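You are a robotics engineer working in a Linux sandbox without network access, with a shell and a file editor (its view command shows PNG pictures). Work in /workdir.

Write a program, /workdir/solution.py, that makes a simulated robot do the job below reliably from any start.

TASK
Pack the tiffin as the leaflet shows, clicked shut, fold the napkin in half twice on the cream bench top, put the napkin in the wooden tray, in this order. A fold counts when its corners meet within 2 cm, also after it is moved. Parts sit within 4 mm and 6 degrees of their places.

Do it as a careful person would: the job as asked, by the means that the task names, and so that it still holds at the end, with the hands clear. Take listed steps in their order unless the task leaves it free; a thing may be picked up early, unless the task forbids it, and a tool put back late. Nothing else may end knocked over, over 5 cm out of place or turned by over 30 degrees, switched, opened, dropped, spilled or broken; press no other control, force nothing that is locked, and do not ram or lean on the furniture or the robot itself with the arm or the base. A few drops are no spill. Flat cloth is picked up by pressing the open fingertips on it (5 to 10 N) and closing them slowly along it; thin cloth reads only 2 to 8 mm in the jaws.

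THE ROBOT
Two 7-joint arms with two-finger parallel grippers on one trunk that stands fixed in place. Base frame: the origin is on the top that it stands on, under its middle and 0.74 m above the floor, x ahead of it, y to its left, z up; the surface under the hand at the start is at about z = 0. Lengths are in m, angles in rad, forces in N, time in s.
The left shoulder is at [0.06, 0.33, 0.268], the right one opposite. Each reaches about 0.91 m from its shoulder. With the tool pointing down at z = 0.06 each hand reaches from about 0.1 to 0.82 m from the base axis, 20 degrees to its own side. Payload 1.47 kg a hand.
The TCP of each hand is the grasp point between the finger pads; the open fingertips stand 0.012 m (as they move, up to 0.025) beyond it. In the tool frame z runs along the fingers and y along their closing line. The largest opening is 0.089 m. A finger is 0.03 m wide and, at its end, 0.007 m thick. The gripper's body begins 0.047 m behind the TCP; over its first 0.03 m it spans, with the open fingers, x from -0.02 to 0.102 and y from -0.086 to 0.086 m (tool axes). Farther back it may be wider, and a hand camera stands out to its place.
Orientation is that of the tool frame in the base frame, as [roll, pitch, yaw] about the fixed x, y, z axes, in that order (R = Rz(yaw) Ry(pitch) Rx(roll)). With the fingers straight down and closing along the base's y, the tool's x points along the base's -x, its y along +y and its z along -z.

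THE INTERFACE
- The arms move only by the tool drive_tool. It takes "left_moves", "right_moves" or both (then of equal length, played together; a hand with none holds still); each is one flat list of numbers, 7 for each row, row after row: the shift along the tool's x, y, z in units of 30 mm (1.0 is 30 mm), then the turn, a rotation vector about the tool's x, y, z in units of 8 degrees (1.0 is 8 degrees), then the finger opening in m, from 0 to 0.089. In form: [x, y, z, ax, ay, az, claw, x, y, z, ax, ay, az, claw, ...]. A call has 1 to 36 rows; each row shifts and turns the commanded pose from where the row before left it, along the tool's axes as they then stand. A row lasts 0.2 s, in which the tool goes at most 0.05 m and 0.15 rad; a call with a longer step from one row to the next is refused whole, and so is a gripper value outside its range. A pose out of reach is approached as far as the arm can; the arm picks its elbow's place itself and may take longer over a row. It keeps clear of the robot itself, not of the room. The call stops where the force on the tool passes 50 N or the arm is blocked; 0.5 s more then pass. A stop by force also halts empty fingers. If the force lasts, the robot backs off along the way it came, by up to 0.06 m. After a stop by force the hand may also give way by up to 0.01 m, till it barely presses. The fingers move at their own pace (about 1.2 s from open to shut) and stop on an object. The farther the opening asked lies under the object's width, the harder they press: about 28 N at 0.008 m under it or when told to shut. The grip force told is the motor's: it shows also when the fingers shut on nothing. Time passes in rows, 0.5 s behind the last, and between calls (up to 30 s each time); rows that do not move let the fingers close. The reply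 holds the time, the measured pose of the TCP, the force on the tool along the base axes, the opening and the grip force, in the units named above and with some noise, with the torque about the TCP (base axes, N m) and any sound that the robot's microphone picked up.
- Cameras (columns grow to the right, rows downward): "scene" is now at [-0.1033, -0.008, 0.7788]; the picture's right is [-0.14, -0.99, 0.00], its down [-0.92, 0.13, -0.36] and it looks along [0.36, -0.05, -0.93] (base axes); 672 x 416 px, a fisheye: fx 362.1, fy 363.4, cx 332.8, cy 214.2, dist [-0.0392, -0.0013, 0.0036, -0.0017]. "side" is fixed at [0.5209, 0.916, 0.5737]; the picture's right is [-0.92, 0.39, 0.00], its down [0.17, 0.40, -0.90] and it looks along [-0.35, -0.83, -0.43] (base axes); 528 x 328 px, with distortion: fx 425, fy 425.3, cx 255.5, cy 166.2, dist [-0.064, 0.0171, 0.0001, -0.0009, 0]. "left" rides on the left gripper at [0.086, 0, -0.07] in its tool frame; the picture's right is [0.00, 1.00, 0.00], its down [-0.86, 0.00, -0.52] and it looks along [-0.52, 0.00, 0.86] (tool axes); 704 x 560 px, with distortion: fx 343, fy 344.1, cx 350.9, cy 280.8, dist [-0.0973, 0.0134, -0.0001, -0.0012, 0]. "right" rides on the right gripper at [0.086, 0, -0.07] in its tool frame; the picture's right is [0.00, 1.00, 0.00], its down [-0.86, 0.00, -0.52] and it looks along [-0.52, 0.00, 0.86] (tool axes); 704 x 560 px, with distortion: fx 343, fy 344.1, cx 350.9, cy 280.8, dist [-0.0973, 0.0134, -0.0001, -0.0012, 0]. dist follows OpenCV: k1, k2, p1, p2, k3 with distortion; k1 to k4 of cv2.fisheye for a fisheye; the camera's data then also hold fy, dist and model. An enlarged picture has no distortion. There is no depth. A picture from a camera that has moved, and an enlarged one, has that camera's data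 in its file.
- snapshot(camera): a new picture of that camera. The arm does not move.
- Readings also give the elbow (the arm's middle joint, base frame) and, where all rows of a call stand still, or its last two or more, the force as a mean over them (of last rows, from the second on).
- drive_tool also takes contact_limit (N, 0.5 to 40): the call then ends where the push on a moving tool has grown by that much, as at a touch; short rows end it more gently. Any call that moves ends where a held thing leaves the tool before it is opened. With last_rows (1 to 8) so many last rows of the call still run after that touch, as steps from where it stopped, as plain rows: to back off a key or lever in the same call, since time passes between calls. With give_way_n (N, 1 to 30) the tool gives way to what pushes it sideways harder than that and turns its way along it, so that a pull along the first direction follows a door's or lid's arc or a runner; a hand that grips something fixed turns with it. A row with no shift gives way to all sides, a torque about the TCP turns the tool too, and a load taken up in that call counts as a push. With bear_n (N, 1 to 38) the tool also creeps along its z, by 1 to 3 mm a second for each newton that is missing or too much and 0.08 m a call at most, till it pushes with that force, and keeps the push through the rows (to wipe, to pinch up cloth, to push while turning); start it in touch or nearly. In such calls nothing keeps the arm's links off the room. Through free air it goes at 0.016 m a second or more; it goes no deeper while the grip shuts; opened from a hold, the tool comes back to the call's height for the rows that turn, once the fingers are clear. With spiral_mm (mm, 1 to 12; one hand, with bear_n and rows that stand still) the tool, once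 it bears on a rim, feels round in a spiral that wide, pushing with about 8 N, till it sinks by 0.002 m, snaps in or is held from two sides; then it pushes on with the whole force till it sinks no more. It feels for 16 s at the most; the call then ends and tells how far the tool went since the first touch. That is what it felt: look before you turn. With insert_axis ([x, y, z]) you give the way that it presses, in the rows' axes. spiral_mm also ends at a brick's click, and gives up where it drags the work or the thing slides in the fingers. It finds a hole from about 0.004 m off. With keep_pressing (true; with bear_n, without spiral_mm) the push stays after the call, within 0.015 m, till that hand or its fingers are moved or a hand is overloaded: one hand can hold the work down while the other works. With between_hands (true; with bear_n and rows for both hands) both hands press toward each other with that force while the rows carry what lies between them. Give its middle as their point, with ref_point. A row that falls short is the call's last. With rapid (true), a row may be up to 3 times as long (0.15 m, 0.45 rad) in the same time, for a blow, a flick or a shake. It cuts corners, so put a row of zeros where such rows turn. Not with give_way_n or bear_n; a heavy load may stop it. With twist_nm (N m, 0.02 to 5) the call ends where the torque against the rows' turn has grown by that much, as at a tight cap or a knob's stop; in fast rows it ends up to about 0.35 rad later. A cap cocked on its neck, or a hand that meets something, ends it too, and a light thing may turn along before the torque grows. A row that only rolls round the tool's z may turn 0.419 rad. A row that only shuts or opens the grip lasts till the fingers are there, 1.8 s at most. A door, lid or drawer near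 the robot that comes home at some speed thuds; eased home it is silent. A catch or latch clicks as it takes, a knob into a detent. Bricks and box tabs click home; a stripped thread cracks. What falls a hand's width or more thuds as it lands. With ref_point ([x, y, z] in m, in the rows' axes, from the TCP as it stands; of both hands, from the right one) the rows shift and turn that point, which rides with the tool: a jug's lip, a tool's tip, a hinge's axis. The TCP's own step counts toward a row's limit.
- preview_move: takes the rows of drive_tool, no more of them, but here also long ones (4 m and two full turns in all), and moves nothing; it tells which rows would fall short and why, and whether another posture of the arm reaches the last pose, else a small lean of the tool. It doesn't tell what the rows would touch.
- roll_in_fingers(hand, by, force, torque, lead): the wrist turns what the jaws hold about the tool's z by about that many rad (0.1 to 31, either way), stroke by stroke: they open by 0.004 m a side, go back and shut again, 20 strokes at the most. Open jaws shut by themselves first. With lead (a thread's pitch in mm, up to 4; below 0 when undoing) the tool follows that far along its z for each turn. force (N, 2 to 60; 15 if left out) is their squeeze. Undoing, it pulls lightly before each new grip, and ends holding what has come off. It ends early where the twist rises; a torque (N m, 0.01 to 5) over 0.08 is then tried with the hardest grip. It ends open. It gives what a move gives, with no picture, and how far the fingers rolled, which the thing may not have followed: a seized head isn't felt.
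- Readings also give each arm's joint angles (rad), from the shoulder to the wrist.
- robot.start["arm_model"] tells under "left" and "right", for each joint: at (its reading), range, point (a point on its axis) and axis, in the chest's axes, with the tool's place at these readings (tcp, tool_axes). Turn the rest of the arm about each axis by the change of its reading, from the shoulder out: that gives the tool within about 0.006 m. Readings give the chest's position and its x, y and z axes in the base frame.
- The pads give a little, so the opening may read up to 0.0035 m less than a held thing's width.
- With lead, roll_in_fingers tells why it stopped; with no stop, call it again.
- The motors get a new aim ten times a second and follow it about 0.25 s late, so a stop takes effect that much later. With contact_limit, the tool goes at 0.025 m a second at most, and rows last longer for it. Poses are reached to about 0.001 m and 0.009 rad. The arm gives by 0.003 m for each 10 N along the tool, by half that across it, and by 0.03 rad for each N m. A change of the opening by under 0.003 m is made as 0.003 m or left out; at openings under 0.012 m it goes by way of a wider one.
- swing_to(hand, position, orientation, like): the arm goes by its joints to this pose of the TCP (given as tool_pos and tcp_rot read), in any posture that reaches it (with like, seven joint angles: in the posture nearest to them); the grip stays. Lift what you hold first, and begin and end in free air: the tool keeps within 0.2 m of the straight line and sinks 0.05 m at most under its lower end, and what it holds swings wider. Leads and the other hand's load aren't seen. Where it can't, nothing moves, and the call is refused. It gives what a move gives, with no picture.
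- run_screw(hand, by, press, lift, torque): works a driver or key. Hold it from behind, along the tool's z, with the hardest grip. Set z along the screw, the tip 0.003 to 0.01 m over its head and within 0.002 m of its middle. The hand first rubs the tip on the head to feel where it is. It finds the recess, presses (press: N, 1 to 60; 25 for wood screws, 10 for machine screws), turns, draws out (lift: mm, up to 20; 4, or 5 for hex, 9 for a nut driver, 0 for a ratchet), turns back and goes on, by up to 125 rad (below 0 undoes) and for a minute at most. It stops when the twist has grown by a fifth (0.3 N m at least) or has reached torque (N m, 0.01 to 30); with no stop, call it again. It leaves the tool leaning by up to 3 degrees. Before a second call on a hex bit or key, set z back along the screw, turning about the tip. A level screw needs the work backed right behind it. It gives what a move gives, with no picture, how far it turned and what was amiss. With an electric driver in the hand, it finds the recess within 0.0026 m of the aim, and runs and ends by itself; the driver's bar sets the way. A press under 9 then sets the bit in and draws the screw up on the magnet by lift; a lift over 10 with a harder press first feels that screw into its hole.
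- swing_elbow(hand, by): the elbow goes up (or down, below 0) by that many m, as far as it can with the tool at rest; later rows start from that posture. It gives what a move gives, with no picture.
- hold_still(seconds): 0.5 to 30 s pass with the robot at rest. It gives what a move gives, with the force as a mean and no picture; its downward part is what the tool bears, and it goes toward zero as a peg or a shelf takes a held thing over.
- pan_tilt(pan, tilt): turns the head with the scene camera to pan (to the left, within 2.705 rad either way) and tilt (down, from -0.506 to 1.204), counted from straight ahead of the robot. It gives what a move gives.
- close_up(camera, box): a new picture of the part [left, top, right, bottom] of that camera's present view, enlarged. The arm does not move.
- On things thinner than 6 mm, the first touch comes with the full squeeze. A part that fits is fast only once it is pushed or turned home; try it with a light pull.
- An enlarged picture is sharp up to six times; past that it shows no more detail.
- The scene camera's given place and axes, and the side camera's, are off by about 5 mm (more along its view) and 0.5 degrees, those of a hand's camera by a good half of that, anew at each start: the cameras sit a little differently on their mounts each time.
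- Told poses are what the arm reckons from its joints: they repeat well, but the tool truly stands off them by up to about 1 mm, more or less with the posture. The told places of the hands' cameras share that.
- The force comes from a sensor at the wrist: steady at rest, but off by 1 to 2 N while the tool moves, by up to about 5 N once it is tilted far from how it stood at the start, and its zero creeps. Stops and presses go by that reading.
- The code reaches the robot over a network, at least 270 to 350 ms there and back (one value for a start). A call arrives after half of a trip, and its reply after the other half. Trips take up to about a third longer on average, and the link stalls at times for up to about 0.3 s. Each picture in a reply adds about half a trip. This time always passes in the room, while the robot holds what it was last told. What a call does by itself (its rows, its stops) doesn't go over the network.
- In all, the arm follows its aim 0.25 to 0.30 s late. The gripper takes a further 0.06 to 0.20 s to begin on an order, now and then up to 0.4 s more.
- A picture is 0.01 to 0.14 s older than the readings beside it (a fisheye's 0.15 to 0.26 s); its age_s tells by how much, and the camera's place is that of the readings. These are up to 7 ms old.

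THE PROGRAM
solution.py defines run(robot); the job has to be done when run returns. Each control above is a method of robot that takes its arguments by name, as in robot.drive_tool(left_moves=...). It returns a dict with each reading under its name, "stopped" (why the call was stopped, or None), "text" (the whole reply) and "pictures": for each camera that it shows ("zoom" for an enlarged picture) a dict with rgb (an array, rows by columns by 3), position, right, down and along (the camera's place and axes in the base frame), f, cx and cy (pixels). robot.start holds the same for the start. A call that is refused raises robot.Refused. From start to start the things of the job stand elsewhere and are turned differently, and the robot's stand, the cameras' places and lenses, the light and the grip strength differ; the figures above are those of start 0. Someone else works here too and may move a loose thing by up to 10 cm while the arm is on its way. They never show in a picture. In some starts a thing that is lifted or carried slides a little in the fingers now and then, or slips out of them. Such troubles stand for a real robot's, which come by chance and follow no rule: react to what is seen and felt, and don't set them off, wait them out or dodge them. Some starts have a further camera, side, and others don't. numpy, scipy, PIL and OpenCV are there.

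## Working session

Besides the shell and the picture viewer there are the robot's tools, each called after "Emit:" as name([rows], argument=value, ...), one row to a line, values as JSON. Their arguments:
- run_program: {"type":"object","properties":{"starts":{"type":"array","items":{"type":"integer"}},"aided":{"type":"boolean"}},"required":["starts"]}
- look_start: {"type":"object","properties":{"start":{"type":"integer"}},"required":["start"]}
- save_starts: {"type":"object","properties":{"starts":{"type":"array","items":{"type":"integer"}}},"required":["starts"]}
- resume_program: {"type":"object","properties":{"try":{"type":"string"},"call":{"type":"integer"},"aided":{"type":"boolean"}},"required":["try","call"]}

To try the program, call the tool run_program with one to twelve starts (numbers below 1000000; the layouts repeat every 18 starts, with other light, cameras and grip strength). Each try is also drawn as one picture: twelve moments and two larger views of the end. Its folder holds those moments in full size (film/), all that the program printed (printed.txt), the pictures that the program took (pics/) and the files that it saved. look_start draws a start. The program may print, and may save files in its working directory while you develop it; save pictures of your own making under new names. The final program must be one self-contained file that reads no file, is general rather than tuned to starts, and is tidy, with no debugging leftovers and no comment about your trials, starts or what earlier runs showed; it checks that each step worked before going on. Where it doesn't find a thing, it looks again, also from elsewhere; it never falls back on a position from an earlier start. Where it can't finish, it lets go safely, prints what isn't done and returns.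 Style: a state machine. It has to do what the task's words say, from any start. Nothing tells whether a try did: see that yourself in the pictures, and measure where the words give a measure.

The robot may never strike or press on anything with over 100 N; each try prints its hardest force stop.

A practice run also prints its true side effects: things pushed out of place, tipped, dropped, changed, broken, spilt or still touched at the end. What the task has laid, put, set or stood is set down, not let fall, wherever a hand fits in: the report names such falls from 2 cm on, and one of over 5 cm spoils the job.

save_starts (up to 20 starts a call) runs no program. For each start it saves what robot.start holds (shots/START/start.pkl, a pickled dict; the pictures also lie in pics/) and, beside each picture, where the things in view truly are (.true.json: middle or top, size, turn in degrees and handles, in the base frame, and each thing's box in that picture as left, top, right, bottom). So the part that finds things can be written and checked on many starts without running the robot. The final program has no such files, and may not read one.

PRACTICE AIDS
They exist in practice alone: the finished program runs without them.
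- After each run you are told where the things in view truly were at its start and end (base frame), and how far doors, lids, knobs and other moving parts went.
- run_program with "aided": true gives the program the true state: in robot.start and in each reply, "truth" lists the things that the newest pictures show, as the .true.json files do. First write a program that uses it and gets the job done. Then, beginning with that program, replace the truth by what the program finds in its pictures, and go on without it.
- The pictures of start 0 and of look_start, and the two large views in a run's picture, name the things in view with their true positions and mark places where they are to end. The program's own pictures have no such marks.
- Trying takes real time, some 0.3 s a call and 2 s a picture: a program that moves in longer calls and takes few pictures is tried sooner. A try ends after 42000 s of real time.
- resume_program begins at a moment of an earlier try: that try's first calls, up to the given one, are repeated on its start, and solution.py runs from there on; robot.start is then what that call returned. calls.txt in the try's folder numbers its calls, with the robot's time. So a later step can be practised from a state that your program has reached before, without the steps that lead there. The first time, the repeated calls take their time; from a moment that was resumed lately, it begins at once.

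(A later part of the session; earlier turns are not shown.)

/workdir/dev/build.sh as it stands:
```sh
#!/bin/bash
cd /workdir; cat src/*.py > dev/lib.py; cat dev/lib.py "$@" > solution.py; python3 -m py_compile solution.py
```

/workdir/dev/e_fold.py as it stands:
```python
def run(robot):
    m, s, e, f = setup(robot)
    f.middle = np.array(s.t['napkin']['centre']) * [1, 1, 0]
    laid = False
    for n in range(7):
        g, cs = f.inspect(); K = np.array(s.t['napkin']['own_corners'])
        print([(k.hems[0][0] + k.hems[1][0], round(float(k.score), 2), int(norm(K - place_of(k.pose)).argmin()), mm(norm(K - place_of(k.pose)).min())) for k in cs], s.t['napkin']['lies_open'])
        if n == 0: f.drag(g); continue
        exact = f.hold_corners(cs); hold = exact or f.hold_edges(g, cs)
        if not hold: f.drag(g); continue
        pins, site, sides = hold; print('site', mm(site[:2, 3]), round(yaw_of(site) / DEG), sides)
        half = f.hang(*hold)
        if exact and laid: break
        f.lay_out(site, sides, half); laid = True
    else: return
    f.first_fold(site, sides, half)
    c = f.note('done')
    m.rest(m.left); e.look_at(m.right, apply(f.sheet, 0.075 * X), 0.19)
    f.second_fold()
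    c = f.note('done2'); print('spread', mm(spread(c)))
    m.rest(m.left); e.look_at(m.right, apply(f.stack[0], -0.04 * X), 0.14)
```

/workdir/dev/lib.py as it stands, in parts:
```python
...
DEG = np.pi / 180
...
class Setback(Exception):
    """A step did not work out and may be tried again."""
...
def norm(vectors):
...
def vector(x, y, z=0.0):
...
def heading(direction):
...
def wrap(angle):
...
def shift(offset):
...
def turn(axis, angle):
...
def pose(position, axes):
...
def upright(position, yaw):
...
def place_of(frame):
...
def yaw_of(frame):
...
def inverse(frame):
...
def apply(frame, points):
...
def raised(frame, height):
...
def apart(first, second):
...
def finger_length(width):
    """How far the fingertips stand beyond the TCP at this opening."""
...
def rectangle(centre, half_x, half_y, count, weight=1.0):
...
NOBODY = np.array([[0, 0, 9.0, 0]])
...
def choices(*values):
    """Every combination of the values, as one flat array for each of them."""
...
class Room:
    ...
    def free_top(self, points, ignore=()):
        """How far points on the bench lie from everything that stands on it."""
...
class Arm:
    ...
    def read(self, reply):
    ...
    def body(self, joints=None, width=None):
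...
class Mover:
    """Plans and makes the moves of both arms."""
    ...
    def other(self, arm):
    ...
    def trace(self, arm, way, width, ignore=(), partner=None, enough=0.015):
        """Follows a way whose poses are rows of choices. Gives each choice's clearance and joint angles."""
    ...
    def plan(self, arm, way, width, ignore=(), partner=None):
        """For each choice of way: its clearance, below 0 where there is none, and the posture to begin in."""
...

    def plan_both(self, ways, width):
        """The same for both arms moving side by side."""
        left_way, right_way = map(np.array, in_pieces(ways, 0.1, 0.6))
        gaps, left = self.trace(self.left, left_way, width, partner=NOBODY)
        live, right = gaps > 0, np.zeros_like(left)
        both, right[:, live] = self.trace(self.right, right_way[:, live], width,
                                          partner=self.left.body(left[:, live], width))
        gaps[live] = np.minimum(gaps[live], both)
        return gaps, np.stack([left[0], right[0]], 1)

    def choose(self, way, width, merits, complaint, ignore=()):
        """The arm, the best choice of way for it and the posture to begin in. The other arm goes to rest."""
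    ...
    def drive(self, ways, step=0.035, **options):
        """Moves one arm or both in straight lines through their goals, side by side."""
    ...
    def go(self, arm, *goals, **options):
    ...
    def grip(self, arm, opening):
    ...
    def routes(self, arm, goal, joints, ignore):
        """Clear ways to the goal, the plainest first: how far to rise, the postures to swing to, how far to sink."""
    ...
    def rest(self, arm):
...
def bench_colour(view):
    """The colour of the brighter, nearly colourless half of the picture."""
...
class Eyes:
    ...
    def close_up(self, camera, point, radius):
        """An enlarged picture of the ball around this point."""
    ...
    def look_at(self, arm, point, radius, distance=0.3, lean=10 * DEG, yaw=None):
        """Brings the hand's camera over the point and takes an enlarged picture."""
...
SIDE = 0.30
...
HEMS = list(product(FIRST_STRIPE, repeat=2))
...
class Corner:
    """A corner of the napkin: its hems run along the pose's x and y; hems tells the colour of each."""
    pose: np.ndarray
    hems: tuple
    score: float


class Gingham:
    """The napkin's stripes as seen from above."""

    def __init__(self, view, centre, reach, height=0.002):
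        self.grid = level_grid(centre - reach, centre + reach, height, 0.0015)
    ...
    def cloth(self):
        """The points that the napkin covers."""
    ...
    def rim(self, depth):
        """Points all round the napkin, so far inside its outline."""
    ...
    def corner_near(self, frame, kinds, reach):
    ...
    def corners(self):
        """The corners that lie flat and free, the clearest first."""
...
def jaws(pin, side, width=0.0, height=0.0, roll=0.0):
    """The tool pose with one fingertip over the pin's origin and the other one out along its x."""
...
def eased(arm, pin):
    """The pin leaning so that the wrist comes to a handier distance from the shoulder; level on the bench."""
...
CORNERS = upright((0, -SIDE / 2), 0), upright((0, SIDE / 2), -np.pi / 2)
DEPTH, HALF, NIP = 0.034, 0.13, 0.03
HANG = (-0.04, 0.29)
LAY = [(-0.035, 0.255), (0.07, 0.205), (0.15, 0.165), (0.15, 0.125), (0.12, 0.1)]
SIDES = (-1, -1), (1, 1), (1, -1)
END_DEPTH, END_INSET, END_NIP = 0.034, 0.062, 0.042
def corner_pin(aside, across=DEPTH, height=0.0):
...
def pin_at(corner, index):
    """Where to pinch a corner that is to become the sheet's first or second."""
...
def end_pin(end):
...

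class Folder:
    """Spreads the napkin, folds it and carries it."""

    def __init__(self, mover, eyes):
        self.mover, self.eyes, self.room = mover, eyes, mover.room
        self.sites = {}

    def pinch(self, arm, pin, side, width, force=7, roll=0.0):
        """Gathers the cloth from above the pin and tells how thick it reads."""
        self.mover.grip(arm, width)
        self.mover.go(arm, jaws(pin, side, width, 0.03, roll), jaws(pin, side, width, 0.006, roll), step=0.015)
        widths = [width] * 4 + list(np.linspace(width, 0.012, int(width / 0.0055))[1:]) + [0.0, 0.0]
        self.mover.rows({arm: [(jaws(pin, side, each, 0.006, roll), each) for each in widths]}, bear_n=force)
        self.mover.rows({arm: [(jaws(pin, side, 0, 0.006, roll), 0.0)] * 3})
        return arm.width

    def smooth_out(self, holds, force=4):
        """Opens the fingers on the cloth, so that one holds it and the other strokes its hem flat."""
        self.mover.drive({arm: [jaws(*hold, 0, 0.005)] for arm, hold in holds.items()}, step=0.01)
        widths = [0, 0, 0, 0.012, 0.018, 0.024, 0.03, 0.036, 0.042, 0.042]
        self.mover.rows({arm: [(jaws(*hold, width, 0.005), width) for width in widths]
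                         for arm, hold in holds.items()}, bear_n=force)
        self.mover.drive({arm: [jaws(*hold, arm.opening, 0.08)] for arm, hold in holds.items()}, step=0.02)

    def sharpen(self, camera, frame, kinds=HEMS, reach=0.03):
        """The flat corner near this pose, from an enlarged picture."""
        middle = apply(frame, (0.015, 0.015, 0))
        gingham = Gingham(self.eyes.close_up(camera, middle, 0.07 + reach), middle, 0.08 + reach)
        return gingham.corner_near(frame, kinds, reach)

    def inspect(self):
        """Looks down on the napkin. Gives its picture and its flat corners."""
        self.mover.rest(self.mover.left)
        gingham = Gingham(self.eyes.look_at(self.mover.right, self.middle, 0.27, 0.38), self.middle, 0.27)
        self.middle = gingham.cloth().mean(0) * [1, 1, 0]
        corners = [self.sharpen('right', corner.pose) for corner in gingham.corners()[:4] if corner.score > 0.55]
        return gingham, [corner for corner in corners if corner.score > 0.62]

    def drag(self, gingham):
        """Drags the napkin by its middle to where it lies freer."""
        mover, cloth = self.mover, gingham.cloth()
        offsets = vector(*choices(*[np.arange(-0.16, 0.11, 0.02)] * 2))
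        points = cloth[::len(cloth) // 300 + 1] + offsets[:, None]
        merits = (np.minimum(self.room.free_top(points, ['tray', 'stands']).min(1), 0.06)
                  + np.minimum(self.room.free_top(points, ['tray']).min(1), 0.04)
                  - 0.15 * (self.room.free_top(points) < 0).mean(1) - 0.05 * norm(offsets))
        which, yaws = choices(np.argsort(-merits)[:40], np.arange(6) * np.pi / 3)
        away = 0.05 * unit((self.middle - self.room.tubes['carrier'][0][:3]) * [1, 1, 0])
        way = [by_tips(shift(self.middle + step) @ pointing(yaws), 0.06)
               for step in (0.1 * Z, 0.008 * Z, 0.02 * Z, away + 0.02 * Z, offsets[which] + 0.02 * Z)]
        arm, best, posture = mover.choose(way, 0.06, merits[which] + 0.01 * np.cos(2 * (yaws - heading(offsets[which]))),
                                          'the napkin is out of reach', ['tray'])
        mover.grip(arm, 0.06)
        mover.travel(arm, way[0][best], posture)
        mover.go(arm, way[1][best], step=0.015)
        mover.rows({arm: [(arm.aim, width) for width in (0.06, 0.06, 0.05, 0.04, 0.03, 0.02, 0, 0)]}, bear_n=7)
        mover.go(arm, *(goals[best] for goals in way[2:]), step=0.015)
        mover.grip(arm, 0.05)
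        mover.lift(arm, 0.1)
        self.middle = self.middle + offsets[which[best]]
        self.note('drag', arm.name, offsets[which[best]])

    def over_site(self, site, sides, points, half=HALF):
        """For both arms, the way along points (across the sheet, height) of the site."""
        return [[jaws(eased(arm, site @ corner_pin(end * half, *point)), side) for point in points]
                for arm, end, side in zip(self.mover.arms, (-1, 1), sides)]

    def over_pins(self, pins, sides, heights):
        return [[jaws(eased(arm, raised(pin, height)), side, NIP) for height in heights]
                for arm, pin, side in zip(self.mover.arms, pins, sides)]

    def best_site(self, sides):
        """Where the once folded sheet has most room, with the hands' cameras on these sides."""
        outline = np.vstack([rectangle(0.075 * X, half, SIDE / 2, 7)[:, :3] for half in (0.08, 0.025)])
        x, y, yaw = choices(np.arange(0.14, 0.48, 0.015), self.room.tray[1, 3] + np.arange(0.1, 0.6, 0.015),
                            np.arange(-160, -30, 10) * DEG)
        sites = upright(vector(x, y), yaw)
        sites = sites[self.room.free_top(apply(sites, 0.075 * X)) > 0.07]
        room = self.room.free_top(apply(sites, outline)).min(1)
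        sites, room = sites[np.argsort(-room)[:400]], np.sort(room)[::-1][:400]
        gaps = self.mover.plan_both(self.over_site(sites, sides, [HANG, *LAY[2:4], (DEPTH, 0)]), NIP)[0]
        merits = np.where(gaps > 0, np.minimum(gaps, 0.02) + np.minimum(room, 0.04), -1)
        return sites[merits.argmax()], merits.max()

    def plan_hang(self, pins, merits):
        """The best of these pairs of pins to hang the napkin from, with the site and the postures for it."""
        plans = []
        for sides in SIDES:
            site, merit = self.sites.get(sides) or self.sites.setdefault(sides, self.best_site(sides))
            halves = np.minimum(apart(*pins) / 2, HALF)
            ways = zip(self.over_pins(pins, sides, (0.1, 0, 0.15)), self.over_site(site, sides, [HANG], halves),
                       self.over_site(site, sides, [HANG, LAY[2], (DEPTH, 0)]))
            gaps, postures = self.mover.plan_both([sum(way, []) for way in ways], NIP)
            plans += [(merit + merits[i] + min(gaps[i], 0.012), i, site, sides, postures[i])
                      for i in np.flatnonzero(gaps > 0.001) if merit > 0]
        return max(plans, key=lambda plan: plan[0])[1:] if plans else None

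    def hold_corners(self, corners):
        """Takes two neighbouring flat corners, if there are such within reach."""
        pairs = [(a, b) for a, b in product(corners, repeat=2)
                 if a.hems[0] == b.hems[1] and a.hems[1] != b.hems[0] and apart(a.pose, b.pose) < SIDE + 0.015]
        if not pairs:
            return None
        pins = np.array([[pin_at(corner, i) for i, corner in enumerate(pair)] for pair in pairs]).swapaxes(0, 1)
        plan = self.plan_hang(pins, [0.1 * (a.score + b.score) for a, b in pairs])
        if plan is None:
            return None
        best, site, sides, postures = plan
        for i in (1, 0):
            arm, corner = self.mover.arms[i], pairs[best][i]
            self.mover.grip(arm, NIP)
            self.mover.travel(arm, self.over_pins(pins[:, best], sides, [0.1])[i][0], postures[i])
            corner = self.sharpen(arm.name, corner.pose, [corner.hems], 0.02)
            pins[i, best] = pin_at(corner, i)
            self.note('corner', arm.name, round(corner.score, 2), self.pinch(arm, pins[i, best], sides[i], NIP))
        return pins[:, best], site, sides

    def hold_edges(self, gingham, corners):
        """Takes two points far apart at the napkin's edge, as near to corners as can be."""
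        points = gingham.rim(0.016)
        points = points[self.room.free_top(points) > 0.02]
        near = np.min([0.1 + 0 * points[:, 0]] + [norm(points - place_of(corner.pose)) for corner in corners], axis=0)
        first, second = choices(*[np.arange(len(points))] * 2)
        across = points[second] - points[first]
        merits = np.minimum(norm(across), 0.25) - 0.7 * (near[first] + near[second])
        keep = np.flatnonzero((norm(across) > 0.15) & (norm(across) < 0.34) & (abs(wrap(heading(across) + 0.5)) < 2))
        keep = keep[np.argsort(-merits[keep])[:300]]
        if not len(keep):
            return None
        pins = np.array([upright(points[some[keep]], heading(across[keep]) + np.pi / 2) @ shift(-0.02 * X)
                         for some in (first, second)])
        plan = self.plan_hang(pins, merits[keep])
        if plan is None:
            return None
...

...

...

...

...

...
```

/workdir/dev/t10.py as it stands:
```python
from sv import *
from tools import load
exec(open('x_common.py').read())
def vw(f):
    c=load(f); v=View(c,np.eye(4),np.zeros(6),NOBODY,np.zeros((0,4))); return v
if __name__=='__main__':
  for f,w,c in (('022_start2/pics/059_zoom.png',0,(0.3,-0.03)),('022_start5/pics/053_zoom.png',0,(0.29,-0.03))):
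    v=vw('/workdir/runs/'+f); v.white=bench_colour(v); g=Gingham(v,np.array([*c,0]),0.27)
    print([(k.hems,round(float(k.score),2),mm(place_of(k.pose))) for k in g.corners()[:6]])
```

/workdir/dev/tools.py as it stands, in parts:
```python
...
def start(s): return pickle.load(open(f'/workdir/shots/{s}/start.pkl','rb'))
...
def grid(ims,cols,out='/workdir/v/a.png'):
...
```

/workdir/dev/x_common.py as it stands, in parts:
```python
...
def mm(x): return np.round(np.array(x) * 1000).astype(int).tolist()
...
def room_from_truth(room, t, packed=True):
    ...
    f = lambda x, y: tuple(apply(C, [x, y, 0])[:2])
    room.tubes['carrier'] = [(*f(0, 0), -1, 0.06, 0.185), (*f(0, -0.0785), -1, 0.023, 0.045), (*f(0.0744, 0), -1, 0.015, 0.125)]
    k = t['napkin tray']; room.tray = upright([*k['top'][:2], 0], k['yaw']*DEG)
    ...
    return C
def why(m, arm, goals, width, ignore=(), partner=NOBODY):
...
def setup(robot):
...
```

View /workdir/v/a.png

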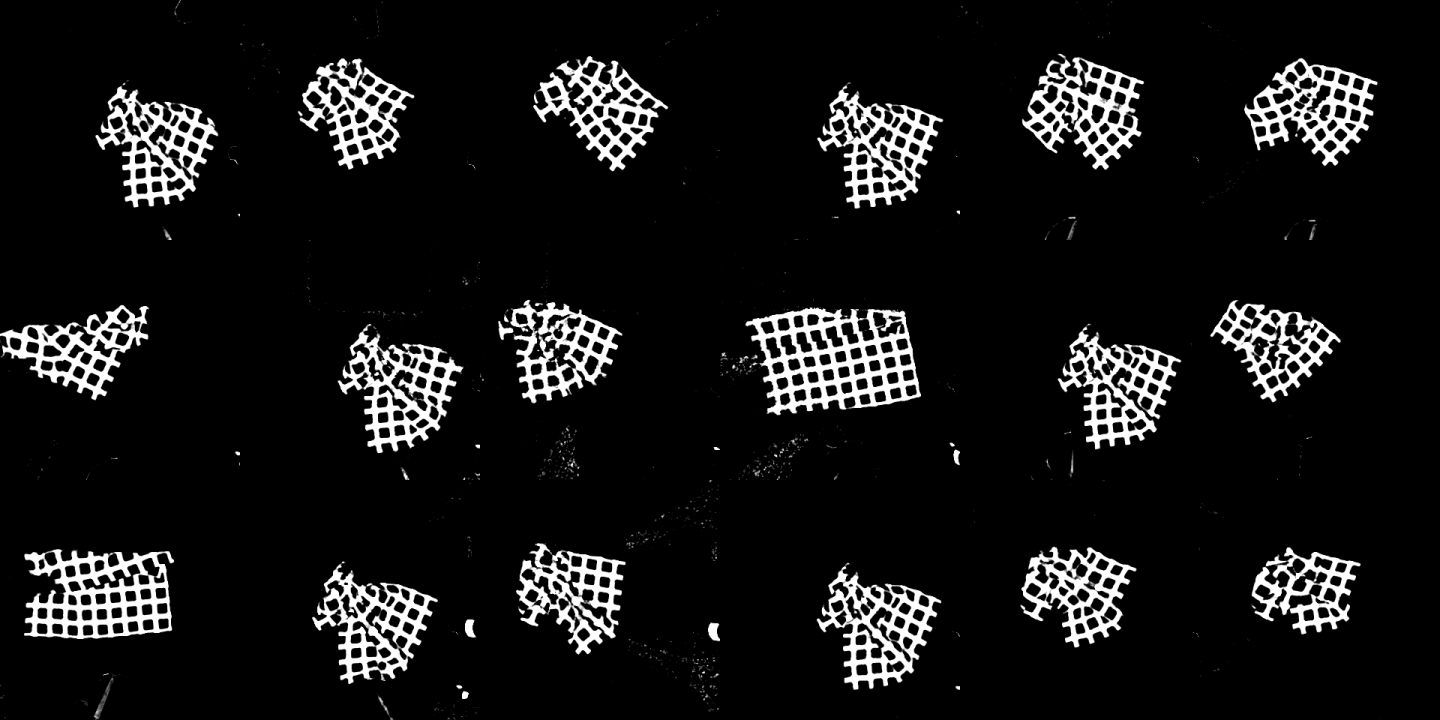

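```bash
cd /workdir; python3 - <<'EOF'
p='src/30_move.py'; t=open(p).read()
t=t.replace("def plan_both(self, ways, width):","def plan_both(self, ways, width, ignore=()):")
t=t.replace("self.trace(self.left, left_way, width, partner=NOBODY)","self.trace(self.left, left_way, width, ignore, NOBODY)")
t=t.replace("""self.trace(self.right, right_way[:, live], width,
                                          partner=self.left.body(left[:, live], width))""","""self.trace(self.right, right_way[:, live], width, ignore,
                                          self.left.body(left[:, live], width))""")
open(p,'w').write(t)
p='src/45_gingham.py'; t=open(p).read()
t=t.replace('''    score: float

''','''    score: float

    def precedes(self, other):
        """Whether the other one can be the next corner along this one's y."""
        return self.hems[0] == other.hems[1] and self.hems[1] != other.hems[0]

''')
open(p,'w').write(t)
p='src/60_napkin.py'; t=open(p).read()
t=t[:t.index("class Folder")]+'''class Folder:
    """Spreads the napkin, folds it and carries it."""

    def __init__(self, mover, eyes):
        self.mover, self.eyes, self.room = mover, eyes, mover.room
        self.sites = {}

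    def pinch(self, holds, width, force=7, roll=0.0):
        """Gathers the cloth at each hand's pin and side. Tells how thick it reads."""
        def rows(widths):
            return {arm: [(jaws(*hold, each, 0.006, roll), each) for each in widths] for arm, hold in holds.items()}

        self.mover.drive({arm: [jaws(*hold, width, height, roll) for height in (0.03, 0.006)]
                          for arm, hold in holds.items()}, step=0.015)
        self.mover.rows(rows([width] * 4 + [*np.linspace(width, 0.012, int(width / 0.0055))[1:], 0, 0]), bear_n=force)
        self.mover.rows(rows([0] * 3))
        return np.array([arm.width for arm in holds])

    def smooth_out(self, holds, force=4):
        """Opens the fingers on the cloth, so that one holds it and the other strokes its hem flat."""
        self.mover.drive({arm: [jaws(*hold, 0, 0.005)] for arm, hold in holds.items()}, step=0.01)
        widths = [0, 0, 0, 0.012, 0.018, 0.024, 0.03, 0.036, 0.042, 0.042]
        self.mover.rows({arm: [(jaws(*hold, width, 0.005), width) for width in widths]
                         for arm, hold in holds.items()}, bear_n=force)
        self.mover.drive({arm: [jaws(*hold, arm.opening, 0.08)] for arm, hold in holds.items()}, step=0.02)

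    def sharpen(self, camera, frame, kinds=HEMS, reach=0.03):
        """The flat corner near this pose, from an enlarged picture."""
        middle = apply(frame, (0.015, 0.015, 0))
        gingham = Gingham(self.eyes.close_up(camera, middle, 0.07 + reach), middle, 0.08 + reach)
        return gingham.corner_near(frame, kinds, reach)

    def inspect(self):
        """Looks down on the napkin. Gives its picture and its flat corners."""
        self.mover.rest(self.mover.left)
        gingham = Gingham(self.eyes.look_at(self.mover.right, self.middle, 0.27, 0.42), self.middle, 0.27)
        self.middle = gingham.cloth().mean(0) * [1, 1, 0]
        return gingham, [corner for corner in gingham.corners()[:4] if corner.score > 0.65]

    def over_site(self, site, sides, points, half=HALF):
        """For both arms, the way along points (across the sheet, height) of the site."""
        return [[jaws(eased(arm, site @ corner_pin(end * half, *point)), side) for point in points]
                for arm, end, side in zip(self.mover.arms, (-1, 1), sides)]

    def over_pins(self, pins, sides, heights):
        return [[jaws(eased(arm, raised(pin, height)), side, NIP) for height in heights]
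                for arm, pin, side in zip(self.mover.arms, pins, sides)]

    def best_site(self, sides):
        """Where the once folded sheet has most room, with the hands' cameras on these sides."""
        outline = np.vstack([rectangle(0.075 * X, half, SIDE / 2, 7)[:, :3] for half in (0.08, 0.025)])
        x, y, yaw = choices(np.arange(0.14, 0.48, 0.015), self.room.tray[1, 3] + np.arange(0.1, 0.6, 0.015),
                            np.arange(-160, -30, 10) * DEG)
        sites = upright(vector(x, y), yaw)
        sites = sites[self.room.free_top(apply(sites, 0.075 * X)) > 0.07]
        room = self.room.free_top(apply(sites, outline)).min(1)
        sites, room = sites[np.argsort(-room)[:400]], np.sort(room)[::-1][:400]
        points = [HANG, *LAY[2:4], (DEPTH, 0), (DEPTH - 0.015, 0)]
        gaps = self.mover.plan_both(self.over_site(sites, sides, points), NIP)[0]
        merits = np.where(gaps > 0, np.minimum(gaps, 0.03) + np.minimum(room, 0.04), -1)
        return sites[merits.argmax()], merits.max()

    def both(self, ways, **options):
        return self.mover.drive(dict(zip(self.mover.arms, ways)), **options)

    def reach_for(self, pins, merits, width, ignore):
        """Brings both hands over the best of these pairs of pins, by way of the site. Gives its number."""
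        mover, plans = self.mover, []
        for sides in SIDES:
            site, merit = self.sites.get(sides) or self.sites.setdefault(sides, self.best_site(sides))
            halves = np.minimum(apart(*pins) / 2, HALF)
            ways = zip(self.over_site(site, sides, [HANG]), self.over_pins(pins, sides, (LOOK, 0, LOOK)),
                       self.over_site(site, sides, [HANG], halves), self.over_site(site, sides, [HANG, LAY[2], (DEPTH, 0)]))
            gaps, postures = mover.plan_both([sum(way, []) for way in ways], width, ignore)
            plans += [(merit + merits[i] + min(gaps[i], 0.012), i, site, sides, postures[i])
                      for i in np.flatnonzero(gaps > 0.001) if merit > 0]
        if not plans:
            raise Setback('the hands find no room to take the napkin')
        _, best, self.site, self.sides, postures = max(plans, key=lambda plan: plan[0])
        mover.rest(mover.left)
        mover.rows({arm: [(arm.aim, width)] * 2 for arm in mover.arms})
        for i in (1, 0):
            mover.travel(mover.arms[i], self.over_site(self.site, self.sides, [HANG])[i][0], postures[i])
        self.both(self.over_pins(pins[:, best], self.sides, [LOOK]))
        self.note('site', mm(self.site[:2, 3]), round(yaw_of(self.site) / DEG), self.sides, mm(place_of(pins[:, best])[:, :2]))
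        return best

    def move_along(self, points, site=None, **options):
        return self.both(self.over_site(self.site if site is None else site, self.sides, points, self.half), **options)

    def hang(self, pins, width):
        """Pinches the napkin, lifts it over the site and draws it taut. Tells how thick it reads."""
        thickness = self.pinch(dict(zip(self.mover.arms, zip(pins, self.sides))), width)
        self.both(self.over_pins(pins, self.sides, [LOOK]), step=0.03)
        self.half = min(apart(*pins) / 2, HALF - 0.01)
        self.move_along([HANG], step=0.03)
        self.half = HALF + 0.015
        taut = self.move_along([HANG], step=0.001, contact_limit=2.5)
        span = norm(np.subtract(*(apply(arm.pose, finger_length(0) * Z) for arm in self.mover.arms)))
        self.half = span / 2 - 0.002
        self.note('hang', thickness, taut, round(span / 2, 4))
        return thickness

    def lay_out(self):
        """Trails the hanging napkin's lower part flat onto the site and lets the rest down behind it."""
        self.move_along([HANG, *LAY[:4], (0.17, 0.03)], step=0.015)
        self.mover.rows({arm: [(arm.aim, 0.04)] * 3 for arm in self.mover.arms})
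        self.move_along([LAY[3], LAY[2], HANG])
        self.middle = apply(self.site, 0.075 * X)

    def spread(self, gingham, corners, ignore):
        """Hangs the napkin from two points at its edge, as near to corners as can be, and lays it out."""
        points = gingham.rim(0.016)
        points = points[self.room.free_top(points, ignore) > 0.02]
        first, second = choices(*[np.arange(len(points))] * 2)
        across = points[second] - points[first]
        merits = np.minimum(norm(across), 0.25)
        nears = [np.clip(1 - norm(points - place_of(corner.pose)) / 0.12, 0, 1) for corner in corners]
        for corner, near in zip(corners, nears):
            merits += (near[first] + near[second]) * (0.07 + 0.02 * np.cos(4 * (heading(across) - yaw_of(corner.pose))))
            merits += sum(0.08 * near[first] * also[second] for other, also in zip(corners, nears) if corner.precedes(other))
        keep = np.flatnonzero((norm(across) > 0.13) & (norm(across) < 0.34) & (abs(wrap(heading(across) + 0.5)) < 2))
        keep = keep[np.argsort(-merits[keep])[:400]]
        pins = np.array([upright(points[some[keep]], heading(across[keep]) + np.pi / 2) @ shift(-0.02 * X)
                         for some in (first, second)])
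        self.hang(pins[:, self.reach_for(pins, merits[keep], 0.04, ignore)], 0.04)
        self.lay_out()

    def first_fold(self, pairs):
        """Hangs the napkin from two corners, lays half of it on the bench and brings the rest back over that."""
        arms = self.mover.arms
        pins = np.array([[pin_at(corner, i) for i, corner in enumerate(pair)] for pair in pairs]).swapaxes(0, 1)
        held = pairs[self.reach_for(pins, [0.1 * (a.score + b.score) for a, b in pairs], NIP, ())]
        held = [self.sharpen(arm.name, corner.pose, [corner.hems], 0.02) for arm, corner in zip(arms, held)]
        self.note('held', [round(float(k.score), 2) for k in held], mm(apart(held[0].pose, held[1].pose)))
        self.hang([pin_at(corner, i) for i, corner in enumerate(held)], NIP)
        self.half = min(self.half, HALF)
        self.move_along([HANG, *LAY], step=0.015)
        kinds = [[kind for kind in HEMS if kind[i] != corner.hems[i] and kind[1 - i] == corner.hems[1 - i]]
                 for i, corner in enumerate(held)]
        under = [self.sharpen(arm.name, self.site @ place, kind, 0.04) for arm, place, kind in zip(arms, CORNERS, kinds)]
        a, b = (place_of(corner.pose) * [1, 1, 0] for corner in under)
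        self.sheet = upright((a + b) / 2, heading(b - a) - np.pi / 2)
        self.note('under', [round(float(k.score), 2) for k in under], mm(norm(a - b)), mm(apply(inverse(self.site), (a + b) / 2)))
        self.move_along([(0.07, 0.065), (0.045, 0.03), (DEPTH, 0.012)], self.sheet, step=0.015)
        self.note('back')
        self.smooth_out({arm: (self.sheet @ corner_pin(end * self.half), side)
                         for arm, end, side in zip(arms, (-1, 1), self.sides)})
        self.move_along([HANG])

    def second_fold(self):
        """Pinches both layers at one end and lays them on the other end."""
        mover = self.mover
        ends, sides = choices((1, -1), (1, -1))
        pins, landings = self.sheet @ end_pin(ends), self.sheet @ end_pin(-ends)
        way = [jaws(pins, sides, END_NIP, 0.1), jaws(pins, sides, END_NIP), jaws(landings, -sides, 0, 0.1),
               jaws(landings, -sides, END_NIP)]
        arm, best, posture = mover.choose(way, END_NIP, 0, 'there is no room for the second fold')
        pin, landing, side = pins[best], landings[best], sides[best]
        mover.grip(arm, END_NIP)
        mover.travel(arm, way[0][best], posture)
        self.note('end', arm.name, ends[best], side, self.pinch({arm: (pin, side)}, END_NIP, 8))
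        radius, angles = apart(pin, landing) / 2, np.linspace(0, np.pi, 11)[1:]
        arc = pin @ shift(vector(radius * (np.cos(angles) - 1), 0, 0.008 + 0.85 * radius * np.sin(angles)))
        mover.go(arm, *jaws(arc, side), step=0.015)
        self.note('over')
        self.smooth_out({arm: (landing, -side)})
        self.stack = landing, ends[best]
'''
t=t.replace("DEPTH, HALF, NIP = 0.034, 0.13, 0.03","DEPTH, HALF, NIP, LOOK = 0.034, 0.13, 0.03, 0.14")
open(p,'w').write(t)
p='dev/x_common.py'; t=open(p).read()
t=t.replace("""    room.tubes['carrier'] = [(*f(0, 0), -1, 0.06, 0.185),""","""    room.tubes['carrier'] = [(*f(0, 0), -1, 0.058, 0.008), (*f(0, -0.0785), -1, 0.023, 0.012), (*f(0.0744, 0), -1, 0.013, 0.037), (*f(0.0507, 0), -1, 0.007, 0.155), (*f(-0.0507, 0), -1, 0.007, 0.155)]
    room.tubes['tiffin'] = [(*f(0, 0), -1, 0.06, 0.185),""")
open(p,'w').write(t)
open('dev/e_fold.py','w').write('''def run(robot):
    m, s, e, f = setup(robot)
    f.middle = np.array(s.t['napkin']['centre']) * [1, 1, 0]
    for n in range(5):
        g, cs = f.inspect(); K = np.array(s.t['napkin']['own_corners'])
        print([(k.hems[0][0] + k.hems[1][0], round(float(k.score), 2), int(norm(K - place_of(k.pose)).argmin()), mm(norm(K - place_of(k.pose)).min())) for k in cs], s.t['napkin']['lies_open'])
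        pairs = [(a, b) for a, b in product(cs, repeat=2) if a.precedes(b) and abs(apart(a.pose, b.pose) - 0.29) < 0.025]
        if n and pairs: break
        f.spread(g, cs, () if n else ['tiffin'])
    else: return
    f.first_fold(pairs)
    c = f.note('done')
    m.rest(m.left); e.look_at(m.right, apply(f.sheet, 0.075 * X), 0.19, 0.36)
    f.second_fold()
    c = f.note('done2'); print('spread', mm(spread(c)))
    m.rest(m.left); e.look_at(m.right, apply(f.stack[0], -0.04 * X), 0.17)
''')
EOF
dev/build.sh dev/x_common.py dev/e_fold.py
cat > dev/t8.py <<'EOF'
# offline: plan the first spread in all layouts, using the start-1 picture shifted to each layout
from t10 import *
import lib; lib.mm=mm
class Rb: pass
class Stop(Exception): pass
v=vw('/workdir/runs/022_start1/pics/004_zoom.png'); v.white=bench_colour(v); c1=np.array(truth0(1)['cream bench top']['top'])
g=Gingham(v,np.array([0.356,-0.18,0]),0.27); cs0=[k for k in g.corners()[:4] if k.score>0.65]; grid0=g.grid.copy()
for s in map(int,sys.argv[1:]):
    t=truth0(s); d=np.array(t['cream bench top']['top'])-c1
    t.setdefault('yellow chopping board',{'centre':[0.35+d[0],0.275+d[1]],'yaw':-90})
    if 'napkin tray' not in t: print(s,'no tray'); continue
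    rb=Rb(); rb.start=start(s); m=Mover(rb); C=room_from_truth(m.room,t); f=Folder(m,None); t0=time.time()
    g.grid=grid0+d; cs=[Corner(shift(d)@k.pose,k.hems,k.score) for k in cs0]
    def travel(arm,goal,joints=None,ignore=()):
        if joints is None: joints=m.plan(arm,[goal],arm.opening)[1][0]
        r=next(m.routes(arm,goal,joints,ignore),None); out.append('X' if r is None else f'{r[0]}/{len(r[1])}/{r[2]}'); arm.joints,arm.pose,arm.aim=joints,goal,goal
    out=[]; m.travel=travel; m.rows=lambda *a,**k:None; f.both=lambda *a,**k:None
    def note(*a): print(s,*a[1:],'from corners',mm([norm(np.array(p)/1000-k.pose[:2,3]) for p,k in zip(a[-1],cs)]),np.round([x[1] for x in f.sites.values()],3),end=' '); raise Stop
    f.note=note; m.rest(m.right)
    try: f.spread(g,cs,['tiffin'])
    except Stop: m.rest(m.left); print(out,round(time.time()-t0))
    except Setback as x: print(s,x)
EOF
cd dev; timeout 550 python3 t8.py 0 1 2 3 4 5 6 7 8 9 10 11 12 13 14 15 16 17
```

```text
0 the hands find no room to take the napkin
1 [275, -99] -100 (-1, -1) [[320, -80], [465, -220]] from corners [44, 43] [0.07 0.07 0.07] ['0.0/1/0.0', '0.0/1/0.0', '0.0/1/0.0', '0.0/2/0.0', '0.0/2/0.0'] 4
2 [320, 83] -100 (1, 1) [[317, 101], [461, -25]] from corners [63, 48] [0.053 0.043 0.039] ['0.0/1/0.16', '0.0/1/0.0', '0.24/1/0.0', '0.0/1/0.0', '0.0/1/0.0'] 4
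3 [290, 100] -100 (1, -1) [[316, 93], [442, -33]] from corners [71, 68] [0.067 0.064 0.059] ['0.0/1/0.16', '0.0/1/0.0', '0.1/1/0.0', '0.0/1/0.0', '0.0/1/0.0'] 4
4 [275, -99] -100 (-1, -1) [[318, -79], [441, -232]] from corners [43, 69] [0.07 0.07 0.07] ['0.0/1/0.0', '0.0/1/0.0', '0.0/1/0.0', '0.0/2/0.0', '0.0/2/0.0'] 4
5 [290, 86] -100 (1, -1) [[341, 127], [464, -18]] from corners [45, 44] [0.046 0.038 0.038] ['0.0/1/0.1', '0.0/1/0.0', '0.1/1/0.0', '0.0/1/0.0', '0.0/1/0.0'] 4
6 the hands find no room to take the napkin
7 [305, 95] -110 (1, 1) [[319, 111], [451, -28]] from corners [53, 58] [0.07  0.066 0.066] ['0.0/1/0.16', '0.0/1/0.0', '0.24/1/0.0', '0.0/1/0.0', '0.0/1/0.0'] 4
8 [275, 116] -90 (1, -1) [[339, 129], [440, -30]] from corners [42, 70] [0.065 0.056 0.056] ['0.0/1/0.16', '0.0/1/0.0', '0.1/1/0.0', '0.16/1/0.16', '0.16/1/0.16'] 4
9 [290, 101] -100 (1, -1) [[348, 132], [439, -29]] from corners [46, 70] [0.07  0.061 0.061] ['0.0/1/0.16', '0.0/1/0.0', '0.1/1/0.0', '0.0/1/0.0', '0.0/1/0.0'] 4
10 the hands find no room to take the napkin
11 [275, -101] -100 (-1, -1) [[332, -73], [464, -219]] from corners [40, 44] [0.068 0.069 0.069] ['0.0/1/0.0', '0.0/1/0.0', '0.0/1/0.0', '0.0/2/0.0', '0.0/2/0.0'] 4
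12 [290, -77] -130 (-1, -1) [[318, -109], [467, -221]] from corners [73, 41] [0.069 0.066 0.066] ['0.0/1/0.0', '0.0/1/0.0', '0.0/1/0.0', '0.0/1/0.0', '0.0/1/0.0'] 4
13 [305, 97] -100 (1, -1) [[318, 101], [466, -21]] from corners [63, 42] [0.07  0.068 0.066] ['0.0/1/0.16', '0.0/1/0.0', '0.1/1/0.0', '0.0/1/0.0', '0.0/1/0.0'] 4
14 [290, 85] -100 (1, -1) [[365, 126], [448, -24]] from corners [63, 61] [0.063 0.053 0.051] ['0.0/1/0.16', '0.0/1/0.0', '0.1/1/0.0', '0.0/1/0.0', '0.0/1/0.0'] 3
15 [275, 126] -90 (1, -1) [[318, 112], [441, -32]] from corners [52, 69] [0.056 0.056 0.056] ['0.0/1/0.1', '0.0/1/0.0', '0.1/1/0.0', '0.16/1/0.05', '0.05/1/0.16'] 4
16 [290, 72] -100 (1, -1) [[315, 74], [434, -35]] from corners [90, 77] [0.056 0.051 0.051] ['0.0/1/0.16', '0.0/1/0.0', '0.1/1/0.0', '0.0/1/0.0', '0.0/1/0.0'] 4
17 [260, 127] -90 (1, -1) [[268, 122], [413, 23]] from corners [92, 46] [0.048 0.046 0.045] ['0.0/2/0.0', '0.0/1/0.0', '0.0/2/0.0', '0.1/1/0.24', '0.1/1/0.24'] 5
```

```bash
cd /workdir/dev; cat > t12.py <<'EOF'
from t10 import *
import lib, collections; lib.mm=mm
class Rb: pass
class Stop(Exception): pass
v=vw('/workdir/runs/022_start1/pics/004_zoom.png'); v.white=bench_colour(v); c1=np.array(truth0(1)['cream bench top']['top'])
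g=Gingham(v,np.array([0.356,-0.18,0]),0.27); cs0=[k for k in g.corners()[:4] if k.score>0.65]; grid0=g.grid.copy()
for s in map(int,sys.argv[1:]):
    t=truth0(s); d=np.array(t['cream bench top']['top'])-c1
    t.setdefault('yellow chopping board',{'centre':[0.35+d[0],0.275+d[1]],'yaw':-90})
    rb=Rb(); rb.start=start(s); m=Mover(rb); C=room_from_truth(m.room,t); f=Folder(m,None); t0=time.time()
    g.grid=grid0+d; cs=[Corner(shift(d)@k.pose,k.hems,k.score) for k in cs0]
    print(s,'carrier',mm(place_of(C)),round(yaw_of(C)/DEG),'leaflet',mm(place_of(m.room.leaflet)))
    def reach(pins,merits,width,ignore):
        for sides in SIDES:
            site,merit=f.best_site(sides); print(sides,mm(place_of(site)),round(yaw_of(site)/DEG),round(merit,3))
            P=f.over_pins(pins,sides,[LOOK,0])
            a=[m.plan(arm,p,width,ignore,NOBODY)[0]>0 for arm,p in zip(m.arms,P)]; b=m.plan_both(P,width,ignore)[0]>0
            print('  alone',a[0].sum(),a[1].sum(),(a[0]&a[1]).sum(),'both',b.sum())
            for i in (0,60,200): print('  ',mm(place_of(pins[:,i])[:,:2]),[why(m,arm,[x[i] for x in p],width,ignore) for arm,p in zip(m.arms,P)])
        raise Stop
    f.reach_for=reach
    try: f.spread(g,cs,['tiffin'])
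    except Stop: pass
EOF
python3 t12.py 0 10 | cut -c1-250
```

```text
0 carrier [346, -77, 0] -47 leaflet [493, -270, 0]
(-1, -1) [290, -185, 0] -120 0.051
  alone 175 321 120 both 18
   [[322, -169], [440, -331]] ['hand-15@1/3,hand-15@1/3,hand-15@1/3', 'ok']
   [[316, -207], [433, -334]] ['ok', 'ok']
   [[326, -173], [448, -259]] ['hand-9@2/3,hand-9@2/3,hand-9@2/3', 'ok']
(1, 1) [320, -200, 0] -120 0.051
  alone 175 325 127 both 25
   [[322, -169], [440, -331]] ['ik@0/3 [ 0.9  0.2  0.2  2.2 -0.   0.5 -3. ],hand-15@1/3,ik@0/3 [ 1.1  0.2 -0.1  2.2  0.   0.5 -3. ]', 'ok']
   [[316, -207], [433, -334]] ['ok', 'ok']
   [[326, -173], [448, -259]] ['hand-9@2/3,hand-9@2/3,hand-9@2/3', 'ok']
(1, -1) [290, -185, 0] -120 0.051
  alone 175 321 120 both 68
   [[322, -169], [440, -331]] ['ik@0/3 [ 0.9  0.2  0.2  2.2 -0.   0.5 -3. ],hand-15@1/3,ik@0/3 [ 1.1  0.2 -0.1  2.2  0.   0.5 -3. ]', 'ok']
   [[316, -207], [433, -334]] ['ok', 'ok']
   [[326, -173], [448, -259]] ['hand-9@2/3,hand-9@2/3,hand-9@2/3', 'ok']
10 carrier [350, 37, 0] -10 leaflet [503, -188, 0]
(-1, -1) [260, -88, 0] -100 0.064
  alone 350 271 221 both 49
   [[317, -99], [461, -225]] ['hand-2@2/3,hand-2@2/3,hand-2@2/3', 'ok']
   [[342, -260], [393, -68]] ['ok', 'hand-8@1/3,hand-8@1/3,hand-8@1/3']
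   [[384, -54], [282, -230]] ['ok', 'ok']
(1, 1) [275, -103, 0] -90 0.067
  alone 311 327 238 both 40
   [[317, -99], [461, -225]] ['hand-2@2/3,hand-2@2/3,ik@1/3 [ 1.4  0.2 -0.4  2.2  0.2  0.6 -3. ]', 'ok']
   [[342, -260], [393, -68]] ['ok', 'hand-2@2/3,hand-2@2/3,hand-2@2/3']
   [[384, -54], [282, -230]] ['ok', 'ok']
(1, -1) [275, -103, 0] -90 0.067
  alone 311 271 182 both 86
   [[317, -99], [461, -225]] ['hand-2@2/3,hand-2@2/3,ik@1/3 [ 1.4  0.2 -0.4  2.2  0.2  0.6 -3. ]', 'ok']
   [[342, -260], [393, -68]] ['ok', 'hand-8@1/3,hand-8@1/3,hand-8@1/3']
   [[384, -54], [282, -230]] ['ok', 'ok']
```

```bash
cd /workdir/dev; python3 - <<'EOF'
t=open('t12.py').read()
i=t.index("            a=[m.plan"); j=t.index("        raise Stop")
t=t[:i]+'''            H=f.over_site(site,sides,[HANG]); halves=np.minimum(apart(*pins)/2,HALF); out=[]
            for ways in (zip(P),zip(H,P),zip(H,f.over_pins(pins,sides,[0.29,0])),zip(H,f.over_pins(pins,sides,[0.22,0])),zip(f.over_pins(pins,sides,[0,0.22]),f.over_site(site,sides,[HANG],halves)),zip(f.over_pins(pins,sides,[0,0.22]),f.over_site(site,sides,[HANG],halves+0.02)),zip(H,f.over_pins(pins,sides,[0.22,0,0.22]),f.over_site(site,sides,[HANG, LAY[2], (DEPTH, 0)]))):
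                b=m.plan_both([sum(w,[]) for w in ways],width,ignore)[0]>0; out.append((int(b.sum()),int(b.argmax())))
            print('  ',out)
'''+t[j:]
open('t12.py','w').write(t)
EOF
python3 t12.py 0 6 10 | cut -c1-250
```

```text
0 carrier [346, -77, 0] -47 leaflet [493, -270, 0]
(-1, -1) [290, -185, 0] -120 0.051
   [(18, 13), (17, 13), (40, 5), (24, 13), (3, 15), (21, 15), (21, 32)]
(1, 1) [320, -200, 0] -120 0.051
   [(25, 13), (1, 13), (2, 6), (2, 13), (2, 15), (3, 13), (0, 0)]
(1, -1) [290, -185, 0] -120 0.051
   [(68, 13), (6, 13), (3, 6), (4, 13), (2, 15), (2, 15), (0, 0)]
6 carrier [310, -97, 0] 115 leaflet [481, -260, 0]
(-1, -1) [305, -196, 0] -120 0.046
   [(56, 92), (31, 92), (34, 92), (31, 92), (0, 0), (14, 92), (29, 92)]
(1, 1) [290, -181, 0] -120 0.049
   [(56, 92), (0, 0), (0, 0), (0, 0), (0, 0), (0, 0), (0, 0)]
(1, -1) [290, -181, 0] -120 0.049
   [(61, 92), (0, 0), (0, 0), (0, 0), (0, 0), (0, 0), (0, 0)]
10 carrier [350, 37, 0] -10 leaflet [503, -188, 0]
(-1, -1) [260, -88, 0] -100 0.064
   [(49, 2), (2, 2), (2, 2), (2, 2), (0, 0), (2, 2), (2, 2)]
(1, 1) [275, -103, 0] -90 0.067
   [(40, 2), (2, 2), (2, 2), (2, 2), (0, 0), (0, 0), (2, 2)]
(1, -1) [275, -103, 0] -90 0.067
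   [(86, 2), (11, 2), (8, 2), (8, 2), (0, 0), (0, 0), (2, 2)]
```

```bash
cd /workdir; python3 - <<'EOF'
p='src/60_napkin.py'; t=open(p).read()
t=t.replace('''        return [[jaws(eased(arm, site @ corner_pin(end * half, *point)), side) for point in points]
''','''        splay = np.maximum(HALF - half, 0) / 0.15
        return [[jaws(eased(arm, site @ corner_pin(end * half, *point) @ turn(X, end * splay)), side) for point in points]
''')
i=t.index("            halves = np.minimum(apart(*pins) / 2, HALF)"); j=t.index("        if not plans:")
t=t[:i]+'''            gaps = mover.plan_both(self.over_pins(pins, sides, [0]), width, ignore)[0]
            some = np.argsort(np.where(gaps > 0, -merits - np.minimum(gaps, 0.02), np.inf))[:300]
            ways = zip(self.over_site(site, sides, [HANG]), self.over_pins(pins[:, some], sides, (0.22, 0, 0.22)),
                       self.over_site(site, sides, [HANG], np.minimum(apart(*pins[:, some]) / 2, HALF)),
                       self.over_site(site, sides, [HANG, LAY[2], (DEPTH, 0)]))
            gaps, postures = mover.plan_both([sum(way, []) for way in ways], width, ignore)
            plans += [(merit + merits[i] + 2 * min(gap, 0.01), i, site, sides, posture)
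                      for i, gap, posture in zip(some, gaps, postures) if gap > 0.001 and merit > 0]
'''+t[j:]
t=t.replace("        self.both(self.over_pins(pins[:, best], self.sides, [LOOK]))\n","        self.both(self.over_pins(pins[:, best], self.sides, [0.22, LOOK]))\n")
t=t.replace("self.both(self.over_pins(pins, self.sides, [LOOK]), step=0.03)","self.both(self.over_pins(pins, self.sides, [0.22]), step=0.03)")
t=t.replace("""        keep = keep[np.argsort(-merits[keep])[:400]]
        pins = np.array([upright(points[some[keep]], heading(across[keep]) + np.pi / 2) @ shift(-0.02 * X)
                         for some in (first, second)])
        self.hang(pins[:, self.reach_for(pins, merits[keep], 0.04, ignore)], 0.04)
""","""        keep = np.repeat(keep[np.argsort(-merits[keep])[:300]], 10)
        twists, leans = np.random.default_rng(0).uniform([[[-0.6]], [[-0.15]]], [[[0.6]], [[0.45]]], (2, 2, len(keep)))
        pins = (upright(points[[first[keep], second[keep]]], heading(across[keep]) + np.pi / 2 + twists)
                @ turn(X, leans * [[1], [-1]]) @ shift(-0.02 * X))
        merits = merits[keep] - 0.015 * (twists ** 2 + 3 * leans ** 2).sum(0)
        self.hang(pins[:, self.reach_for(pins, merits, 0.04, ignore)], 0.04)
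""")
t=t.replace("[0.1 * (a.score + b.score) for a, b in pairs], NIP, ())]","np.array([0.1 * (a.score + b.score) for a, b in pairs]), NIP, ())]")
open(p,'w').write(t)
EOF
dev/build.sh dev/x_common.py dev/e_fold.py; cd dev
python3 - <<'EOF'
from lib import *
for end in (-1,1):
    p=corner_pin(end*0.1)@turn(X,end*0.3); print(end, apply(p,0.2*Z))
# rough pins: left at y=+0.1, right at y=-0.1
pins=upright(np.array([[0,.1,0],[0,-.1,0]]), heading(np.array([0,-.2,0]))+np.pi/2)@turn(X,0.3*np.array([1,-1])); print(apply(pins,0.2*Z), pins[:,:3,0])
EOF
```

```text
-1 [ 0.034      -0.15910404  0.1910673 ]
1 [0.034      0.15910404 0.1910673 ]
[[ 0.          0.04089596  0.1910673 ]
 [ 0.         -0.04089596  0.1910673 ]] [[1. 0. 0.]
 [1. 0. 0.]]
```

```bash
cd /workdir; sed -i 's/leans \* \[\[1\], \[-1\]\]/leans * [[-1], [1]]/' src/60_napkin.py; dev/build.sh dev/x_common.py dev/e_fold.py; cd dev; (timeout 550 python3 t8.py 0 6 10 1 4 11 12 2 3 > /tmp/a.txt &  timeout 550 python3 t8.py 5 7 8 9 13 14 15 16 17 > /tmp/b.txt; wait); cat /tmp/a.txt /tmp/b.txt | sed 's/0\.0\//\//g; s/\/0\.0/\//g' | cut -c1-170
```

```text
0 [320, -200] -120 (1, 1) [[322, -182], [440, -331]] from corners [46, 70] [0.051 0.051 0.051] ['/1/', '/1/', '/1/', '/2/', '/2/'] 8
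6 [305, -196] -120 (-1, -1) [[386, -151], [297, -345]] from corners [72, 213] [0.046 0.049 0.049] ['/1/', '/1/', '/1/', '/2/', '/2/'] 8
10 [275, -103] -90 (1, 1) [[320, -110], [457, -220]] from corners [74, 51] [0.064 0.067 0.067] ['/1/', '/1/', '/1/', '0.05/2/5', '0.05/2/5'] 9
1 [275, -99] -90 (1, 1) [[330, -75], [460, -224]] from corners [41, 49] [0.07 0.07 0.07] ['/1/', '/1/', '/1/', '0.05/2/5', '0.05/2/5'] 8
4 [275, -99] -100 (-1, -1) [[320, -90], [438, -226]] from corners [54, 71] [0.07 0.07 0.07] ['/1/', '/1/', '/1/', '/2/', '/2/'] 8
11 [275, -116] -100 (1, 1) [[334, -75], [467, -222]] from corners [43, 42] [0.068 0.069 0.069] ['/1/', '/1/', '/1/', '/2/5', '0.05/2/'] 8
12 [290, -122] -100 (1, 1) [[327, -104], [469, -223]] from corners [69, 40] [0.069 0.066 0.066] ['/1/', '/1/', '/1/', '/2/5', '0.05/2/'] 10
2 [290, 83] -90 (-1, -1) [[320, 99], [457, -20]] from corners [65, 51] [0.053 0.043 0.039] ['/1/0.16', '/1/', '0.1/1/', '/1/5', '/1/5'] 8
3 [290, 100] -100 (-1, -1) [[327, 115], [453, -30]] from corners [50, 57] [0.067 0.064 0.059] ['/1/0.16', '/1/', '0.1/1/', '/1/', '/1/'] 8
5 [305, 71] -90 (-1, -1) [[343, 125], [460, -12]] from corners [48, 48] [0.046 0.038 0.038] ['/1/0.1', '/1/', '0.1/1/', '/1/', '/1/'] 9
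7 [290, 80] -100 (-1, -1) [[320, 111], [447, -22]] from corners [53, 61] [0.07  0.066 0.066] ['/1/0.16', '/1/', '0.1/1/', '/1/', '/1/'] 9
8 [275, 101] -90 (-1, -1) [[322, 130], [437, -24]] from corners [34, 72] [0.065 0.056 0.056] ['/1/0.16', '/1/', '0.1/1/', '/1/5', '0.05/1/'] 8
9 [275, 101] -90 (-1, -1) [[353, 125], [441, -31]] from corners [54, 69] [0.07  0.061 0.061] ['/1/0.16', '/1/', '0.1/1/', '/1/5', '0.05/1/'] 9
13 [290, 82] -100 (-1, -1) [[319, 100], [461, -15]] from corners [64, 47] [0.07  0.068 0.066] ['/1/0.16', '/1/', '0.1/1/', '/1/', '/1/'] 10
14 [290, 85] -100 (-1, -1) [[381, 120], [450, -27]] from corners [79, 59] [0.063 0.053 0.051] ['/1/0.16', '/1/', '0.1/1/', '/1/', '/1/'] 8
15 [275, 126] -90 (1, 1) [[325, 116], [443, -34]] from corners [49, 68] [0.056 0.056 0.056] ['/1/0.1', '/1/', '0.24/1/', '0.1/1/0.1', '0.1/1/0.1'] 8
16 [290, 72] -100 (1, -1) [[365, 127], [428, -21]] from corners [62, 80] [0.056 0.051 0.051] ['/1/0.16', '/1/', '0.1/1/', '/1/', '/1/'] 8
17 [275, 127] -90 (1, 1) [[279, 165], [417, 28]] from corners [50, 42] [0.048 0.046 0.045] ['/2/', '/1/', '/2/', '0.1/1/0.1', '0.1/1/0.1'] 10
```

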